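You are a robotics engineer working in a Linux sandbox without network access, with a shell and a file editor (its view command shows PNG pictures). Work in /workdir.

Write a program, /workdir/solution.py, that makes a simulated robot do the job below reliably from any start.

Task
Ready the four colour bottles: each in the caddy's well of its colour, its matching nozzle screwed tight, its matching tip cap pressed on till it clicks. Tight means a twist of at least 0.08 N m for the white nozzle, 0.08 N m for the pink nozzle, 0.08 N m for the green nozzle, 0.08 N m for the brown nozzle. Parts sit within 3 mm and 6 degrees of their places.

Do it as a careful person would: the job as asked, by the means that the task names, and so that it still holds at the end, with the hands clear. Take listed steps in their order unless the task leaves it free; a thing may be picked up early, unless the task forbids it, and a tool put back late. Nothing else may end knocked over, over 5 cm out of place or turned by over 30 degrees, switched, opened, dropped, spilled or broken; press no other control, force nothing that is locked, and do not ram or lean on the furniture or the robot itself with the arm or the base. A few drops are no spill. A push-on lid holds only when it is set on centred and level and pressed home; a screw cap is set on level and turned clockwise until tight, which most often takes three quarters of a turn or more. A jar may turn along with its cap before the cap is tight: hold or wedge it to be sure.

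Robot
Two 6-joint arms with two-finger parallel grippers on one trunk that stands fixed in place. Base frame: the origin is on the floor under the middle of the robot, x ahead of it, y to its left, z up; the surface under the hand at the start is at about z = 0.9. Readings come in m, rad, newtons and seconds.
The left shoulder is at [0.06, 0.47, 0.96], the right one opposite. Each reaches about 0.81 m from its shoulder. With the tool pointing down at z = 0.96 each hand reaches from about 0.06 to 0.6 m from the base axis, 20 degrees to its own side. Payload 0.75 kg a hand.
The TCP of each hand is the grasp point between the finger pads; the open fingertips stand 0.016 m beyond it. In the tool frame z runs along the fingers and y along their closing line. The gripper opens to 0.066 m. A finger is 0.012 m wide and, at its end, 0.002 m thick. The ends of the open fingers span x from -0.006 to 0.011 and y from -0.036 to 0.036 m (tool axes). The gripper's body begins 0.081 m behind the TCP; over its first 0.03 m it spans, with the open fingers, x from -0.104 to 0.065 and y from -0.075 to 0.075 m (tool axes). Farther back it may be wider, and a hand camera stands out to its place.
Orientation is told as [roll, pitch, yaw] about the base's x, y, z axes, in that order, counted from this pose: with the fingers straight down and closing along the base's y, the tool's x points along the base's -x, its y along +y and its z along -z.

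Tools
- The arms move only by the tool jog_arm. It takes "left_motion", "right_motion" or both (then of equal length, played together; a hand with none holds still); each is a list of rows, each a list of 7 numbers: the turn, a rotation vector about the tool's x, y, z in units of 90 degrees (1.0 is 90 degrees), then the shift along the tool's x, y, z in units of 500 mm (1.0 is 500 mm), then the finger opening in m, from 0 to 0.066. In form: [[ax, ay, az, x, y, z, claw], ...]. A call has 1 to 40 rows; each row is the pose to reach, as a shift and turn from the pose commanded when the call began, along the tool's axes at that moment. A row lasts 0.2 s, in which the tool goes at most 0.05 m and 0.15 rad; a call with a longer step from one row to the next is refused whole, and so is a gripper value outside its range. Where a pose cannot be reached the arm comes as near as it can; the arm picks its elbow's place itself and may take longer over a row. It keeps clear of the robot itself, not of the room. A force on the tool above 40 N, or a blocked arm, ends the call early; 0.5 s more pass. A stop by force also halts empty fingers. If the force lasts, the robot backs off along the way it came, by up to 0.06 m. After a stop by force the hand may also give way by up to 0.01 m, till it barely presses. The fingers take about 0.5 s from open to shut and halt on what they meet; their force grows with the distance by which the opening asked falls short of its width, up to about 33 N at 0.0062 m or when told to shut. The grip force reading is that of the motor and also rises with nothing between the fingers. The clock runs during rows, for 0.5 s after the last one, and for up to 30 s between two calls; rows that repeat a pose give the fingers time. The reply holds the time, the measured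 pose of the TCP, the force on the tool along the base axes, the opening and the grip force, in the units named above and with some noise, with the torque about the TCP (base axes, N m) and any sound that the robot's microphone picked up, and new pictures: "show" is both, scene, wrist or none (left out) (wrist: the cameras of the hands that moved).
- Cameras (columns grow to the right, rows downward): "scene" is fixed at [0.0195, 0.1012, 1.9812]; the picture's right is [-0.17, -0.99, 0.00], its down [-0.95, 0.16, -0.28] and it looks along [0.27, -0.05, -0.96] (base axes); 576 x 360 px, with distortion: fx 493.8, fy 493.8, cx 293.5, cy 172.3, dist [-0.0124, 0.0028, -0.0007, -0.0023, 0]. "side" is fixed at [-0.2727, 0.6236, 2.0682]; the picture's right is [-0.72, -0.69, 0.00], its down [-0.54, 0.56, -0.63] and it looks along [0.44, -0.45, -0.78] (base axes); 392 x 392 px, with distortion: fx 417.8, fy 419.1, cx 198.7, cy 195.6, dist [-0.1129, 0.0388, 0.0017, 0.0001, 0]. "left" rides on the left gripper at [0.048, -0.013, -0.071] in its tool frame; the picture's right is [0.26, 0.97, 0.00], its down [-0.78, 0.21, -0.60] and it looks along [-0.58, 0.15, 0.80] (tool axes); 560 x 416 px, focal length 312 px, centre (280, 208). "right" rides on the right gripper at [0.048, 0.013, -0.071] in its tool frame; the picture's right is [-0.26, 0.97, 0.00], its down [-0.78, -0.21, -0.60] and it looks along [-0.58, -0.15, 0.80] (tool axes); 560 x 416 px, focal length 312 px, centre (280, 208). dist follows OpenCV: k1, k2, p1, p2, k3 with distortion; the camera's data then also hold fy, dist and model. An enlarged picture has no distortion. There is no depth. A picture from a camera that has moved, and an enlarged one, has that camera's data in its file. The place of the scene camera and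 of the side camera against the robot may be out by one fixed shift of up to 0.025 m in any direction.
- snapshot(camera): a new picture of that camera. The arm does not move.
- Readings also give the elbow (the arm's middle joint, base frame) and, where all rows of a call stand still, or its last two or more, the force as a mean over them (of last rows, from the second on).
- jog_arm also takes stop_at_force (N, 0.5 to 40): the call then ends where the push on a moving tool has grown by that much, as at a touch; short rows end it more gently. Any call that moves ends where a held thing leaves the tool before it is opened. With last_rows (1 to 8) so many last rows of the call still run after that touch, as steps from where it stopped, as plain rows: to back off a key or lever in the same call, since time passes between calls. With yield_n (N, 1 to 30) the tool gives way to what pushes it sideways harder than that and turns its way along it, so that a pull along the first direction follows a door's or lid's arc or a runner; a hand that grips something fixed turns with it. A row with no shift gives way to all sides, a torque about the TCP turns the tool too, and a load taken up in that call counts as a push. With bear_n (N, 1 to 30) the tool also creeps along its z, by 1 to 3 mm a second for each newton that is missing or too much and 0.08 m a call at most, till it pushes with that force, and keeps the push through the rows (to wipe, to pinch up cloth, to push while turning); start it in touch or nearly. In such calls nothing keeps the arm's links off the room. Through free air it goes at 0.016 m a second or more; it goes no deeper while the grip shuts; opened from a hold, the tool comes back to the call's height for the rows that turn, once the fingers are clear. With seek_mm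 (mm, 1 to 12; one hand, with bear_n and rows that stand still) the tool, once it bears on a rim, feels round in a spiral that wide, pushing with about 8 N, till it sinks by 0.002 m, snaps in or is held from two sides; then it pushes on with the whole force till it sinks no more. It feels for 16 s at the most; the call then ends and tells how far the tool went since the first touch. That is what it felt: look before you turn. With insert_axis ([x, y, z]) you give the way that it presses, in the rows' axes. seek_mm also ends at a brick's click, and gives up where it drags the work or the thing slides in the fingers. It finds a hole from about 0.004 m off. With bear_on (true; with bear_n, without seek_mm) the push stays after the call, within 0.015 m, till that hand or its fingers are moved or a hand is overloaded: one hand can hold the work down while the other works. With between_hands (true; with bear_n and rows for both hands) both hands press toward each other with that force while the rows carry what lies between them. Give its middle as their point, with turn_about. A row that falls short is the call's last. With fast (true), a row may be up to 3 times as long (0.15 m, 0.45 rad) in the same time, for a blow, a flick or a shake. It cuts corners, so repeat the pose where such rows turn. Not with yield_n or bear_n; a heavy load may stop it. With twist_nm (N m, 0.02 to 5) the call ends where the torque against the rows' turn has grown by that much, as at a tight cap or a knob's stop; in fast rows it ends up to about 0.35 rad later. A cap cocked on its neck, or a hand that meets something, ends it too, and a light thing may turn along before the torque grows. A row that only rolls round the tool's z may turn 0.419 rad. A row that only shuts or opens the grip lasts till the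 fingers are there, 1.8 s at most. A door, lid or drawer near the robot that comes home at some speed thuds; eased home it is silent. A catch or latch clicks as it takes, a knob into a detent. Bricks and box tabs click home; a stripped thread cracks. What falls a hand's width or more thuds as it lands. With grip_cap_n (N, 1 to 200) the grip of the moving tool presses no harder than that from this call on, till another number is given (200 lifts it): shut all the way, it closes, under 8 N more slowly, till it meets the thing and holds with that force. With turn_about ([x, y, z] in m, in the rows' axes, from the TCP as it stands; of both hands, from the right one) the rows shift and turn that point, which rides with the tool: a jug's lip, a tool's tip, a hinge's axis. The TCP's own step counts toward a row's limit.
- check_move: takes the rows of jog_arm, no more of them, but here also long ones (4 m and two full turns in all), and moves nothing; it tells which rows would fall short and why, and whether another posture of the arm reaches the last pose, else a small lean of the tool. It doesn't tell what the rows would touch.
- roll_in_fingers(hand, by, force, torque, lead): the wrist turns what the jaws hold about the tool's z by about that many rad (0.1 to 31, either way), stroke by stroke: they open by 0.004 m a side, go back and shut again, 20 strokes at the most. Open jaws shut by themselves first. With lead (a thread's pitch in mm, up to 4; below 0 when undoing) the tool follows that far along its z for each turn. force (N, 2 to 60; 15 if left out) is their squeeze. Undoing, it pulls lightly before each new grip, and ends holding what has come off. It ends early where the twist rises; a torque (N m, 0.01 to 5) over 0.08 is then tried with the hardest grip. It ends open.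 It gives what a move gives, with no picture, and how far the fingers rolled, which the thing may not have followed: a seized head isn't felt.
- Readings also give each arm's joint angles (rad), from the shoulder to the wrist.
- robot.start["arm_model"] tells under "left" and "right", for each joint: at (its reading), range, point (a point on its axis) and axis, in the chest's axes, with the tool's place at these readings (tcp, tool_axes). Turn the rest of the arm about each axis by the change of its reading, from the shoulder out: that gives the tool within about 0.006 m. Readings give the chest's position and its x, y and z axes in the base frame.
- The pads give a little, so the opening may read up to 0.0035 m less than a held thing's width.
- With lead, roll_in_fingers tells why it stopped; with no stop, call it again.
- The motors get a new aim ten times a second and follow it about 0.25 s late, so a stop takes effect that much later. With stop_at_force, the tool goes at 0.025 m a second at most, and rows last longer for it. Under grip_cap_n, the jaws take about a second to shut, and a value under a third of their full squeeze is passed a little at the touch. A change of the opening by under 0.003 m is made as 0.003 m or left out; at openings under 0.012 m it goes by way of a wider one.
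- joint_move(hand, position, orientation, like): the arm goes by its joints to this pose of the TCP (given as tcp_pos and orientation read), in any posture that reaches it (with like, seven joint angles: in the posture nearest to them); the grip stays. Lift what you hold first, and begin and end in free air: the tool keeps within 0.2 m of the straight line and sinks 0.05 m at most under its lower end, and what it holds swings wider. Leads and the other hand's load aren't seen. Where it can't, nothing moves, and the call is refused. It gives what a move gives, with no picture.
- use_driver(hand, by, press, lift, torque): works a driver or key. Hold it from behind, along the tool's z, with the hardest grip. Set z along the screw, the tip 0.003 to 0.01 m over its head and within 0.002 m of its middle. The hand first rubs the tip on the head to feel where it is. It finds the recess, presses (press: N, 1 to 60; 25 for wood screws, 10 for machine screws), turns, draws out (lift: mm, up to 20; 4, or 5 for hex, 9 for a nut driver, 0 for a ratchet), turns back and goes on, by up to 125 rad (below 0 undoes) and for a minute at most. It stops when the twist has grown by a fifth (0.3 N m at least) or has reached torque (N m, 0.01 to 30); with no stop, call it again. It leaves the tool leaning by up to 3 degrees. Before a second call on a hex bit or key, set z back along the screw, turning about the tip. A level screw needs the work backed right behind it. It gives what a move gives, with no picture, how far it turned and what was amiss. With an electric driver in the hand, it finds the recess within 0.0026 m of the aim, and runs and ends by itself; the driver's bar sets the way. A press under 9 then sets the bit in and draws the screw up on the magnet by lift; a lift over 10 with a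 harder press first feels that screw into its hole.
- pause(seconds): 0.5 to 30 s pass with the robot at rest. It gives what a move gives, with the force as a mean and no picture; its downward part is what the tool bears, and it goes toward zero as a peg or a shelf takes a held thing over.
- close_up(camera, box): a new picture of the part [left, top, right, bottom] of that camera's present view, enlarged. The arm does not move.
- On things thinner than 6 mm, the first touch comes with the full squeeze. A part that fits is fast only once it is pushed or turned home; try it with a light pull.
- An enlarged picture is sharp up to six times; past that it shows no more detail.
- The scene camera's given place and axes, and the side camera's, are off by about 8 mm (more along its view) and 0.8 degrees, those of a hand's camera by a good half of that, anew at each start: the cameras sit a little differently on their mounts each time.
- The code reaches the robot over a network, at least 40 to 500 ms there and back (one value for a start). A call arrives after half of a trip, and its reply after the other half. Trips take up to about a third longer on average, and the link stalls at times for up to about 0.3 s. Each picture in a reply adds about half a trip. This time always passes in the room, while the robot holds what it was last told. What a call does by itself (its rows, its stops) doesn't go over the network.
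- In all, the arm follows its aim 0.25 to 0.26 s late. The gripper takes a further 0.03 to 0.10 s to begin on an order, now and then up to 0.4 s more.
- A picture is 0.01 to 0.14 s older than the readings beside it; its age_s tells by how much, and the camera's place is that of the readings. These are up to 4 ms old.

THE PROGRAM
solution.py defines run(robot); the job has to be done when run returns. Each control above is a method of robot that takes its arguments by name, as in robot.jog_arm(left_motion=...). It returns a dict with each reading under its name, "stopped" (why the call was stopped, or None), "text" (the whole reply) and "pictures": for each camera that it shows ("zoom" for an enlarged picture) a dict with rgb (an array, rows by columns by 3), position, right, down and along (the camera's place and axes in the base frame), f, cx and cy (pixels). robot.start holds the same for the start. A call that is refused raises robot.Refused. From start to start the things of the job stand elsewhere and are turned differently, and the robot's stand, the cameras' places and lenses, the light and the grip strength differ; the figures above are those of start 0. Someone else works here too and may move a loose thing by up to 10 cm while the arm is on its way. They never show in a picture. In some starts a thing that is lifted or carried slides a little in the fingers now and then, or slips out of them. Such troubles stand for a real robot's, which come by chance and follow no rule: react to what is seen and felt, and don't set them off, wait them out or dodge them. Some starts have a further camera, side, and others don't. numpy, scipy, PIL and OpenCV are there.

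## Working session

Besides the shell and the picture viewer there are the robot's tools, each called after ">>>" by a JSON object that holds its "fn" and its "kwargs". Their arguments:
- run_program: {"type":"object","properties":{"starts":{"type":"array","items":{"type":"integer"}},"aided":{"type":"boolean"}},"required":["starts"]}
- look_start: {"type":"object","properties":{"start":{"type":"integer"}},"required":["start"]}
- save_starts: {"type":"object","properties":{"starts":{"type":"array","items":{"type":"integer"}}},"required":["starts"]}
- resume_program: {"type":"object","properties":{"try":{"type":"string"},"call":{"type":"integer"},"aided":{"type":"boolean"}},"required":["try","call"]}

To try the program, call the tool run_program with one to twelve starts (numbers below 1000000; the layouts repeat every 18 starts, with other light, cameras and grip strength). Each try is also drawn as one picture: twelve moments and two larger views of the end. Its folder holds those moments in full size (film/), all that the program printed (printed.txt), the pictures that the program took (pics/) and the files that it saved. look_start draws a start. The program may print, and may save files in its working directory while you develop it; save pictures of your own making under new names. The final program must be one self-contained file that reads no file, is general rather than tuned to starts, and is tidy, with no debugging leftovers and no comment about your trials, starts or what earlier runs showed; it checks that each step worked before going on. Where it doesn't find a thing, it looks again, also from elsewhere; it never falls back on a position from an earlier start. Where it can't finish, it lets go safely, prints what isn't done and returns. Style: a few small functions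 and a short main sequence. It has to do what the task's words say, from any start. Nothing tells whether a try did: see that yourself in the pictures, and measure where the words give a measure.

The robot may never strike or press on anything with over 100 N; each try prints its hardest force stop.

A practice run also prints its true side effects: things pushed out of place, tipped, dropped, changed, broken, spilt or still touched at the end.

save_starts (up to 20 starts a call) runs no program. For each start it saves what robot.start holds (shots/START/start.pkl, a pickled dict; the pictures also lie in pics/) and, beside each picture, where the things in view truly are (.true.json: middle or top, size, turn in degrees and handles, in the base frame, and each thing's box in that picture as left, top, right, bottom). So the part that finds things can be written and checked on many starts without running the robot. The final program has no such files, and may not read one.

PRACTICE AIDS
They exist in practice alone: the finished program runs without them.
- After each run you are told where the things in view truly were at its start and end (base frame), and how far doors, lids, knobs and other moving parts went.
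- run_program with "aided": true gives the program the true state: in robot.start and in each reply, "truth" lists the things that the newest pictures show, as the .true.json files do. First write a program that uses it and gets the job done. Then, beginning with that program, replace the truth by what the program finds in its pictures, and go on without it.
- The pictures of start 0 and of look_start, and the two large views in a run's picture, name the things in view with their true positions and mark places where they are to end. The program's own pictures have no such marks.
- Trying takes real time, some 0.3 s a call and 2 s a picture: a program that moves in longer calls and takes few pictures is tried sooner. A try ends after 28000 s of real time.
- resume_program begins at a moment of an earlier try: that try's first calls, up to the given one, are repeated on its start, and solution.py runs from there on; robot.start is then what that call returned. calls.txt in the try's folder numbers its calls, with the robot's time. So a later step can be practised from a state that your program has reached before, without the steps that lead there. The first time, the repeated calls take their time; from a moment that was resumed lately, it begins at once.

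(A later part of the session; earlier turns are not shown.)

```bash
cd /workdir && sed -n 1100,1680p solution.py
```

```text
def measure_mount(scene, arm):
    """Find the camera's true place on the hand from pictures of the fingers at two openings."""
    fits = []
    for shift in (0, 0.08, 0.16):
        travel(scene, arm, shifted(arm.home, (X + UP / 2) * shift))
        shots = []
        for opening in (0.036, OPEN):
            arm.grip(opening, show="wrist")
            shots.append((View(arm.reply["pictures"][arm.side], np.eye(4)), arm.width))
        fits.append(fit_mount(arm.mount, shots[::-1]))
        if fits[-1][1] > 0.85:
            break
    arm.mount = arm.fingers_mount = max(fits, key=lambda fit: fit[1])[0]


def adjust(arms, traces, caddy):
    """Fit the joint offsets, the mounts and the caddy's place to all edges seen.

    Returns the caddy's pose and how far (pixels) each trace still misses.
    """
    def unpack(x):
        return ([a.offsets + x[3 + 17 * k:14 + 17 * k] for k, a in enumerate(arms)],
                [nudged(a.mount, x[14 + 17 * k:20 + 17 * k]) for k, a in enumerate(arms)],
                nudged(caddy, np.r_[0, 0, x[:3], 0]))

    def misses(x):
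        offsets, mounts, place = unpack(x)
        sides = [arms.index(t.view.arm) for t in traces]
        return [t.misses(place, arms[k].corrected(t.view.reading, t.view.joints, offsets[k]) @ mounts[k])
                for t, k in zip(traces, sides)]

    def residuals(x):
        drift = [between(a.fingers_mount, m) * np.repeat([3000, 15000], 3) for a, m in zip(arms, unpack(x)[1])]
        loose = [o * [120, 240, 240, 40, 40, 40, 500, 500, 1000, 1000, 1000] for o in unpack(x)[0]]
        return np.concatenate(misses(x) + drift + loose + [x[:3] * 20])

    x = least_squares(residuals, np.zeros(3 + 17 * len(arms)), x_scale=0.01, max_nfev=6).x
    (offsets, mounts, place), errors = unpack(x), [np.sqrt(np.mean(m ** 2)) for m in misses(x)]
    for arm, o, m in zip(arms, offsets, mounts):
        arm.offsets, arm.mount = o, m
    return place, errors


def find_caddy(scene):
    """Look for the caddy over the whole middle of the table, from one side after the other."""
    for x, y, arm in ((0.3, -0.1, 0), (0.3, 0.1, 1), (0.36, -0.2, 0), (0.36, 0.2, 1), (0.22, -0.02, 0)):
        aim(scene, scene.arms[arm], np.array([x, y, 1.3]), [x + 0.08, y / 3, TABLE])
        view = scene.arms[arm].look()
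        trace, scene.caddy = trace_caddy(view, search_caddy(view, (0.4, y / 3), 0.24, np.arange(0, 360, 6) * DEG))
        if trace:
            return
    raise Trouble("the caddy was not found")


def caddy_traces(scene, arm):
    """Look at the caddy with the wrist in many postures, and give the edges seen each time."""
    for off, tilt, roll, height in ((-10, 10, 0, 0.22), (25, 20, 0, 0.26), (-35, 25, 60, 0.25), (20, 30, 140, 0.22),
                                    (-20, 45, 150, 0.26), (10, 20, -70, 0.28), (-25, 30, -130, 0.26)):
        target = scene.caddy[:3, 3] - 0.03 * arm.sign * Y
        R = leaning(azimuth_of(target - arm.shoulder) + arm.sign * off * DEG, tilt * DEG, arm.sign * roll * DEG)
        ray = R @ arm.mount[:3, :3] @ unit([0, -0.22, 1])
        T = pose(R, target + ray * height / ray[2] - R @ arm.mount[:3, 3])
        poses = [shifted(T, step * unit((arm.shoulder - T[:3, 3]) * [1, 1, 0])) for step in np.arange(0, 0.3, 0.01)]
        for T in [T for T in poses if arm.leeway(arm.reach(T)) > 0.08 and T[0, 3] < target[0]][:1]:
            travel(scene, arm, T)
            view, yaws = arm.look(), azimuth_of(scene.caddy[:3, 0]) + np.arange(-9, 10, 3) * DEG
            trace = trace_caddy(view, search_caddy(view, scene.caddy[:3, 3], 0.07, yaws))[0]
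            if trace:
                yield trace


def calibrate(scene):
    """Work out where the tools and cameras truly are, relative to the caddy."""
    for arm in scene.arms:
        measure_mount(scene, arm)
    for _ in range(3):
        find_caddy(scene)
        traces, errors = [], [np.inf]
        for trace in itertools.chain(*(caddy_traces(scene, arm) for arm in scene.arms)):
            traces.append(trace)
            scene.caddy, errors = adjust(scene.arms, traces, scene.caddy)
        views = [[t.view for t in traces if t.view.arm is arm] for arm in scene.arms]
        if max(errors) < 2.5 and min(map(len, views)) > 3:
            for arm, own in zip(scene.arms, views):
                arm.gains = grey_gains(own)
            return
        for arm in scene.arms:
            arm.offsets, arm.mount = np.zeros(11), arm.fingers_mount
    raise Trouble("the views of the caddy do not agree")


# ---------------------------------------------------------------- finding the parts

SURVEY = dict(right=[(0.25, 0.08, 0.33, -0.02), (0.26, 0.25, 0.35, 0.2), (0.44, 0.2, 0.5, 0.16),
                     (0.5, 0.34, 0.55, 0.32), (0.55, 0.47, 0.58, 0.47), (0.5, 0.62, 0.54, 0.62),
                     (0.3, 0.6, 0.36, 0.58), (0.33, 0.42, 0.38, 0.4)],
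              left=[(0.25, 0.08, 0.33, 0), (0.42, 0.16, 0.48, 0.14), (0.5, 0.36, 0.5, 0.34),
                    (0.25, 0.44, 0.38, 0.38), (0.22, 0.25, 0.38, 0.25)])


def survey(scene, shift=0.0):
    """Take pictures of the whole table; each entry of SURVEY is where a camera stands and where it looks."""
    views = []
    for arm in scene.arms:
        for x, y, to_x, to_y in SURVEY[arm.side]:
            aim(scene, arm, np.array([x - shift, (shift - y) * arm.sign, 1.31]), [to_x, -to_y * arm.sign, TABLE])
            views.append(arm.look())
            views[-1].hide(apply(scene.caddy, CADDY_BOX))
    return views


def look_at(scene, shape, spot, arm=None):
    """Bring a hand's camera, or else the nearest one, close to a spot; returns that arm."""
    arm = arm or scene.by_distance(spot)[0]
    aim(scene, arm, spot + UP * (0.27 + shape.length / 3) + unit((arm.shoulder - spot) * [1, 1, 0]) * 0.12, spot)
    return arm


def inspect(scene, sought, spot):
    """Look closely at a spot; if the part sought, or another of its shape, is there, note its pose."""
    shape, fits = sought.shape, []
    for _ in range(2):
        spot = spot * [1, 1, 0] + UP * scene.ground(spot)
        around = spot + UP * shape.length / 2 + np.r_[np.eye(3), -np.eye(3)] * (shape.length / 2 + 0.02)
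        view = sought.expected_in(look_at(scene, shape, spot).zoom(around))
        fits.append((*fit_askew(shape, view, recognise_resting(shape, view, spot, shape.radius + 0.008)), view))
        spot = shape.middle(fits[-1][0])
        if not 0.5 < fits[-1][1] < 0.85:
            break
    T, share, view = best_fit(fits)
    part = scene.parts.get((shape, colour_of(shape, view, T)))
    if share > 0.63 and part and part.T is None:
        ray, sunk = shape.middle(T) - view.T[:3, 3], scene.ground(shape.middle(T)) - shape.foot(T)
        if abs(sunk) > 0.005:
            sunk = max(scene.floor(shape.middle(T) + lattice(0.012, 0.012)).min() - shape.foot(T), 0)
        part.T = shifted(T, ray / ray[2] * sunk)


def search(scene, views, part, count=5, on_caddy=False):
    """Inspect the places that look most like a part in these views, until it is found."""
    for view, other in itertools.product(views, scene.known()):
        other.shape.hide(view, other.T)
    near = np.min([norm(GRID - arm.shoulder * [1, 1, 0], axis=-1) for arm in scene.arms], 0) < 0.68
    where = ((scene.from_caddy(GRID) == 0, scene.caddy[2, 3]) if on_caddy
             else (near & (GRID[..., 0] > scene.front - 0.07), TABLE))
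    old_edges = None if part.last_seen is None else scene.edges
    for spot in itertools.islice(likely_spots(views, part.shape, part.colour, scene.boards, old_edges, *where), count):
        if part.T is None:
            inspect(scene, part, spot)


def search_around_caddy(scene, part):
    """Look for a part that may have fallen on the caddy, or down beside it."""
    views = []
    for x, y in ((-0.07, -0.04), (0.07, -0.04), (0.07, 0.05), (-0.07, 0.05)):
        spot = apply(scene.caddy, [x, y, 0])
        aim(scene, scene.by_distance(spot)[0], spot + UP * 0.33, spot)
        views.append(scene.by_distance(spot)[0].look())
    search(scene, views, part, on_caddy=True)
    for view in views:
        view.hide(apply(scene.caddy, CADDY_BOX))
    search(scene, views, part)


def take_stock(scene):
    """Map the boards, find the parts, and mark whatever else stands about as to be kept clear of."""
    views = survey(scene)
    scene.boards = map_boards(views)
    for shape, colour in itertools.product((BOTTLE, NOZZLE, CAP), COLOURS[::-1]):
        search(scene, views, scene.parts[shape, colour])
    for view, part in itertools.product(views, scene.known()):
        part.shape.hide(view, part.T)
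    scene.edges, from_caddy = overlay(views, edginess, TABLE + BOARD, 0.005, 0.7), scene.from_caddy(GRID)
    clutter = map_clutter(views, (cv2.dilate(scene.boards, disc(0.02)) > 0) | (from_caddy < 0.015)
                          | (GRID[..., 0] < scene.front + 0.05))
    outside, inside = (cv2.distanceTransform(mask, cv2.DIST_L2, 5) * CELL for mask in (1 - clutter, clutter))
    scene.clutter = outside - inside, TABLE + np.clip(1.5 * (from_caddy - 0.02), 0, 0.28)


def find(scene, part):
    """Make sure that a part's pose is known, looking again if it was lost."""
    if part.T is None and part.last_seen is not None:
        inspect(scene, part, part.last_seen)
        if part.T is None:
            search(scene, [scene.by_distance(part.last_seen)[0].look()], part, 2)
        if part.T is None and scene.from_caddy(part.last_seen) < 0.1:
            search_around_caddy(scene, part)
    for shift in (0, 0.05):
        if part.T is None:
            search(scene, survey(scene, shift), part)
    if part.T is None:
        raise Trouble(f"the {part} was not found")


def follow_caddy(scene):
    """Look at the caddy again; if it has been moved, note its new place and that its bottles are to be checked."""
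    view = look_at(scene, BOTTLE, scene.caddy[:3, 3]).look()
    for part in scene.known():
        part.shape.hide(view, part.T)
    trace, rough = trace_caddy(view, search_caddy(view, scene.caddy[:3, 3], 0.13, np.arange(0, 360, 4) * DEG))
    if trace:
        caddy = nudged(rough, np.r_[0, 0, solve(lambda x: trace.misses(nudged(rough, np.r_[0, 0, x, 0])), 3, 5), 0])
        if max(norm(apply(caddy, well) - apply(scene.caddy, well)) for well in WELLS.values()) > 0.002:
            scene.caddy = caddy
            for part in scene.parts.values():
                part.done = False


def observe(scene, arm, part, slack=RESTING):
    """Correct a part's pose from an enlarged picture; False if it is not seen where it should be."""
    view = part.expected_in(scene.mask(arm.zoom(apply(part.T, part.shape.points)), part))
    fit = fit_near(part.shape, view, part.T, slack)
    T, share = fit if part.seated else fit_askew(part.shape, view, fit)
    if share > 0.6:
        part.T = T
    return share > 0.6


def check_hold(arm):
    """See how the held part sits in the fingers."""
    part, axes = arm.held, arm.tool[:3, :3]
    part.T = arm.tool @ arm.hold.H
    if not arm.gripping:
        raise Trouble(f"the {part} slipped out of the fingers")
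    view = part.expected_in(arm.zoom(apply(part.T, part.shape.points)))
    fit = fit_near(part.shape, view, part.T, GRIPPED, axes)
    if fit[1] < 0.9:
        pivot = pose(axes, part.middle if part.shape is CAP else arm.tool[:3, 3] + axes[:, 2] * 0.01)
        poses = [pivot @ pose(turn(Y * a)) @ inv(pivot) @ part.T for a in np.arange(-60, 61, 6) * DEG]
        other = recognise(part.shape, view, poses, 0.012, GRIPPED, axes, axes.T[::2])
        fit = other if other[1] > fit[1] + 0.05 else fit
    if fit[1] > 0.55:
        part.T, arm.hold.H = fit[0], inv(arm.tool) @ fit[0]


# ---------------------------------------------------------------- moving a part

FEELING = np.array([(0, 0), (2, 0), (-2, 0), (0, 0), (0, 2), (0, -2), (4, 0), (-4, 0)]) / 1000


def close_in(arm, tool):
    """Move straight along the fingers to a pose, having settled short of it."""
    way = unit(tool[:3, 2] - UP / 2)
    arm.settle(backed(tool, 0.03), way, 0.003, 2)
    arm.settle(backed(tool, 0.013), way, 0.001, 3)
    arm.glide(tool, 0.004)


def let_go(scene, arm):
    """Stop pushing, open the fingers as wide as there is room for, and draw them back."""
    arm.ease()
    openings = np.minimum(max(arm.hold.opening, arm.width + 0.005) + np.arange(4) * 0.004, OPEN)
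    gaps = np.array([scene.gaps(*bulk(arm, arm.posture, opening)) for opening in openings])
    arm.grip(openings[(gaps >= np.minimum(gaps[0] - 0.0005, 0.002)).all(1)].max())
    arm.held = None
    arm.glide(backed(arm.tool))
    arm.hold = None


def pick(scene, arm, part, hold):
    """Take a part, after a last look at it, and lift it."""
    planned, tool = part.T, best_way(scene, arm, part, part.T, hold)[1]
    travel(scene, arm, backed(tool), hold.opening)
    if not observe(scene, arm, part):
        part.lose()
        raise Trouble(f"the {part} is no longer where it was")
    arm.hold, arm.heard = copy.copy(hold), ""
    close_in(arm, part.T @ inv(planned) @ tool)
    arm.grip(0)
    if abs(arm.width + 0.001 - hold.width) > 0.003:
        part.lose()
        raise Trouble(f"the fingers missed the {part}")
    arm.held, part.seated, part.turned = part, False, 0
    arm.glide(shifted(arm.tool, UP * 0.03), 0.01)
    check_hold(arm)


def hover(scene, arm, goal, height):
    """Carry the held part to a height above the goal, and see how it then sits in the fingers."""
    for _ in range(2):
        tool = best_way(scene, arm, arm.held, goal, arm.hold)[1]
        if tool is None:
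            raise Trouble(f"the {arm.held} cannot be set down as it is held")
        travel(scene, arm, shifted(tool, UP * height))
        check_hold(arm)
        if angle(arm.held.T[:3, 2], goal[:3, 2]) < 7 * DEG:
            return


def poise(arm, goal, height, *settling):
    """Bring the held part to rest at a height above the goal; returns the tool pose that has it at the goal."""
    R = turn(np.cross((arm.goal @ arm.hold.H)[:3, 2], goal[:3, 2])) @ arm.goal[:3, :3]
    tool = pose(R, goal[:3, 3] - R @ arm.hold.H[:3, 3])
    arm.settle(shifted(tool, UP * height), -UP, *settling)
    arm.held.T = arm.tool @ arm.hold.H
    return tool


def lower(arm, goal, sunk):
    """Lower the held part to the goal, with no push till it is past the rim; returns how far above it it stays."""
    tool = poise(arm, goal, sunk + 0.004)
    arm.glide(shifted(tool, UP * max(sunk - 0.009, 0)), 0.003)
    if arm.tool[2, 3] < arm.goal[2, 3] + 0.0055:
        for force in (0, 4, 8):
            if arm.tool[2, 3] > tool[2, 3] + 0.0012:
                arm.glide(shifted(tool, -UP * 0.001), 0.004, push=-UP * force)
    arm.held.T = arm.tool @ arm.hold.H
    return arm.held.T[2, 3] - goal[2, 3]


def set_down(scene, arm, rest):
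    """Set the held part down on the table."""
    hover(scene, arm, rest, 0.02)
    poise(arm, rest, 0.012, 0.003)
    lower(arm, rest, 0)
    arm.held.T = rest
    let_go(scene, arm)


def set_in(scene, arm):
    """Set the held part into its place and keep hold of it; if it meets a rim, try a little to each side."""
    part, sunk = arm.held, arm.held.shape.sunk
    guess = part.seat and scene.fast(part.seat)
    for tried, (farther, aside) in enumerate(FEELING):
        if tried:
            arm.glide(shifted(arm.tool, UP * 0.015))
        hover(scene, arm, scene.place_of(part), sunk + 0.018)
        poise(arm, scene.place_of(part), sunk + 0.011, 0.003)
        if part.seat:
            part.seat.T = guess
            observe(scene, arm, part.seat, SEATED)
        sight = unit((part.middle - (arm.tool @ arm.mount)[:3, 3]) * [1, 1, 0])
        if lower(arm, shifted(scene.place_of(part), farther * sight + aside * np.cross(UP, sight)), sunk) < 0.004:
            part.T, part.seated = scene.place_of(part), True
            return
    raise Trouble(f"the {part} does not go into its place")


def bring(scene, part):
    """Take a part to its place, by way of the table if need be; returns the arm that has it there."""
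    for _ in range(4):
        find(scene, part)
        arm, hold, rest = plan(scene, part)
        pick(scene, arm, part, hold)
        if rest is None:
            set_in(scene, arm)
            return arm
        set_down(scene, arm, rest)
    raise Trouble(f"the {part} cannot be brought to its place")


def sits(scene, arm, part):
    """Whether a part is seen upright in its place; None if it is not seen at all."""
    place = part.T = scene.place_of(part)
    if not observe(scene, arm, part, RESTING if part.shape is CAP else ASKEW):
        return None
    off, upright = part.middle - part.shape.middle(place), angle(part.T[:3, 2], UP) < 9 * DEG
    return bool(norm(off[:2]) < 0.005 and -0.008 < off[2] < 0.004 and upright)


def confirm(scene, part, *arms):
    """See that a part sits in its place: with these arms as they stand, then with each arm from above."""
    spot, seen = part.middle, None
    for arm in itertools.chain(arms, (look_at(scene, part.shape, spot, arm) for arm in scene.by_distance(spot))):
        verdict = sits(scene, arm, part)
        if verdict:
            return
        seen = seen if verdict is None else part.T
    part.lose()
    part.T = seen
    raise Trouble(f"the {part} does not sit in its place")


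def seat(scene, part):
    """Bring a part to its place unless it is there, let go of it, and see that it stays there."""
    if part.seated:
        return confirm(scene, part)
    arm = bring(scene, part)
    let_go(scene, arm)
    confirm(scene, part, arm)


# ---------------------------------------------------------------- screwing and pressing

THREAD, TIGHT = 540 * DEG, 0.08


def longest_stroke(scene, part):
    """The arm and the hold that turn a nozzle farthest in one go, and the spins that it passes, clockwise."""
    strokes = []
    for arm, hold in itertools.product(scene.arms, [hold for hold in holds(NOZZLE) if hold.lean < 0.8]):
        spins, run, last = -np.arange(70) * 7.9 * DEG, [], None
        for spin in spins:
            tool = spun(scene.fast(part), spin) @ inv(hold.H)
            tools = [tool, backed(tool), shifted(backed(tool), UP * 0.008)]
            cost, q = effort(scene, arm, tools, hold.opening, part), arm.reach(tool)
            run = [] if cost > 4 else (run[-18:] if run and abs(q - last).max() < 0.35 else []) + [(spin, cost)]
            last = q
            if len(run) > 2:
                worth = len(run) - 18 * hold.lean - 2.5 * np.mean([cost for spin, cost in run])
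                strokes.append((worth, arm, hold, np.array([spin for spin, cost in run])))
    if not strokes:
        raise Trouble(f"the {part} cannot be turned from any side")
    return max(strokes, key=lambda stroke: stroke[0])[1:]


def stroke(arm, part, tools, push):
    """Grip, push, turn through the tool poses and open; returns the last one reached and whether the twist rose."""
    miss = tools[0][:3, 3] - arm.tool[:3, 3]
    if norm(miss) > 0.002:
        arm.follow([shifted(tools[0], miss)])
    arm.grip(0)
    if abs(arm.width + 0.001 - arm.hold.width) > 0.003:
        part.turned = 0
        raise Trouble(f"the fingers missed the {part}")
    arm.follow(tools[:1] * 2, push)
    try:
        arm.follow(tools + tools[-1:], push, twist_nm=TIGHT * 1.25)
    except Stopped as stop:
        if "torque grew" not in str(stop):
            raise
    reached, tight = np.argmin([norm(between(arm.tool, T)[:3]) for T in tools]), bool(arm.reply["stopped"])
    arm.ease()
    arm.grip(arm.hold.opening)
    return reached, tight


def screw(scene, part):
    """Turn a nozzle clockwise till it is tight, pressing the bottle into its well so that it cannot turn along."""
    arm, hold, spins = longest_stroke(scene, part)

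    def tool(spin, turned):
        rise = 0.002 + NOZZLE.draw * max(1 - turned / THREAD, 0)
        return spun(shifted(scene.fast(part), UP * rise), spin) @ inv(hold.H)

    travel(scene, arm, backed(tool(spins[0], part.turned)), hold.opening)
    observe(scene, arm, part)
    arm.hold, limit, stops, reached = hold, max(part.turned, THREAD) + 450 * DEG, 0, 0
    close_in(arm, tool(spins[0], part.turned))
    while stops < (2 if part.turned > 0.9 * THREAD else 4) and part.turned < limit:
        arm.follow([tool(spin, part.turned) for spin in spins[reached::-1]])
        push = (scene.caddy[:3, 0] / 5 - UP) * np.interp(part.turned / THREAD, (0.6, 1, 1.6), (15, 19, 25))
        reached, tight = stroke(arm, part, [tool(spin, part.turned + spins[0] - spin) for spin in spins], push)
        part.turned, stops = part.turned + spins[0] - spins[reached], (stops * (reached < 4) + 1) * tight
    let_go(scene, arm)
    part.T = scene.fast(part)
    drawn = observe(scene, arm, part) and part.T[2, 3] < scene.fast(part)[2, 3] + NOZZLE.draw / 2
    if stops < 2 or not (drawn or part.turned > 0.9 * THREAD):
        raise Trouble(f"the {part} is not tight yet")


def press(arm, slip):
    """Push straight down, harder and harder, till a click is heard or the hand sinks by slip."""
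    tool = arm.tool
    for force in (9, 14, 17, 20, 23, 27, 32):
        if "snap" not in arm.heard and arm.tool[2, 3] > tool[2, 3] - slip:
            arm.follow([tool] * 3, -UP * force)
    arm.ease()
    return "snap" in arm.heard


def press_top(scene, part):
    """Press on a cap with a level face of the shut fingers, which keeps it from tilting, till it clicks."""
    faces = [Hold((CAP.length + 0.0064, 0, 0.008, 0.03), 78 * DEG, 0), Hold((CAP.length, 0, 0, 0.03), 0, 0, 0.5),
             Hold((CAP.length + 0.0076, 0, 0.009, 0.03), 71 * DEG, np.pi, 1)]
    ways = costs(scene, part, scene.fast(part), itertools.product(scene.arms, faces))
    if not ways:
        raise Trouble(f"the {part} cannot be pressed")
    arm, hold = sorted(ways, key=ways.get)[part.presses % len(ways)]
    tool, before = best_way(scene, arm, part, scene.fast(part), hold)[1], CAP.middle(scene.fast(part))
    travel(scene, arm, shifted(tool, UP * 0.022), hold.opening)
    observe(scene, arm, part)
    tool = shifted(tool, part.middle - before)
    arm.grip(0)
    arm.hold, arm.heard, part.presses = hold, "", part.presses + 1
    arm.settle(shifted(tool, UP * 0.014), -UP, 0.003)
    arm.settle(shifted(tool, UP * 0.006), -UP)
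    arm.glide(shifted(tool, -UP * 0.002), 0.003)
    clicked = press(arm, 0.008)
    arm.glide(shifted(arm.tool, UP * 0.02))
    let_go(scene, arm)
    if not clicked:
        raise Trouble(f"the {part} did not click")


# ---------------------------------------------------------------- the job

def ready_bottle(scene, part):
    follow_caddy(scene)
    seat(scene, part)


def ready_nozzle(scene, part):
    if part.turned < 90 * DEG:
        seat(scene, part)
    screw(scene, part)


def ready_cap(scene, part):
    if part.seated:
        confirm(scene, part)
    else:
        arm = bring(scene, part)
        clicked = press(arm, 0.004)
        let_go(scene, arm)
        if clicked:
            return
        confirm(scene, part, arm)
    press_top(scene, part)


def put_aside(scene, arm):
    """Set the held part down on a free spot, in whatever way suits the hold."""
    part = arm.held
    arm.glide(shifted(arm.tool, UP * 0.03))
    check_hold(arm)
    poses = list(rests(scene, part, part.shape.tilts[:2]))
    if not poses:
        raise Trouble(f"there is no room for the {part}")
    set_down(scene, arm, min(poses, key=lambda T: best_way(scene, arm, part, T, arm.hold)[0] + 3 * angle(T[:3, 2], UP)))


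def unload(scene, arm):
    """Put aside what a hand still holds, or note it as dropped; a nozzle on the neck would lift its bottle along."""
    part = arm.held
    part.T, place = arm.tool @ arm.hold.H, scene.place_of(part)

    def over_place():
        return norm((part.middle - place[:3, 3])[:2]) < 0.012

    if arm.gripping and not (part.shape is NOZZLE and over_place() and part.T[2, 3] < place[2, 3] + NOZZLE.sunk):
        try:
            put_aside(scene, arm)
        except Trouble as trouble:
            print(trouble)
    if over_place():
        part.T, part.seated = place, True
    else:
        part.lose()


def recover(scene):
    """After a mishap, free the hands."""
    for arm in scene.arms:
        if arm.held and not arm.held.seated:
            unload(scene, arm)
        if arm.hold:
            let_go(scene, arm)


def attempt(scene, step, *things, tries=3):
    """Do a step, recovering and trying again after a mishap; tells whether it worked."""
    for _ in range(tries):
        try:
            recover(scene)
            step(scene, *things)
            return True
        except Exception as trouble:
            print(trouble)
            if "force" in str(trouble):
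                scene.bumps += [arm.tool for arm in scene.arms]
    return False


def park(scene):
    for arm in scene.arms:
        travel(scene, arm, arm.home, OPEN)


def run(robot):
    scene = Scene(robot)
    if attempt(scene, calibrate, tries=2) and attempt(scene, take_stock, tries=2):
        for shape, step in ((BOTTLE, ready_bottle), (NOZZLE, ready_nozzle), (CAP, ready_cap)):
            for part in [scene.parts[shape, colour] for colour in COLOURS[::-1]] * 3:
                if not part.done and (part.seat is None or part.seat.done or part.seat.turned > THREAD):
                    part.done = attempt(scene, step, part)
    attempt(scene, park)
    undone = [str(part) for part in scene.parts.values() if not part.done]
    print("Not done: " + ", ".join(undone) if undone else "All four bottles are ready.")
```

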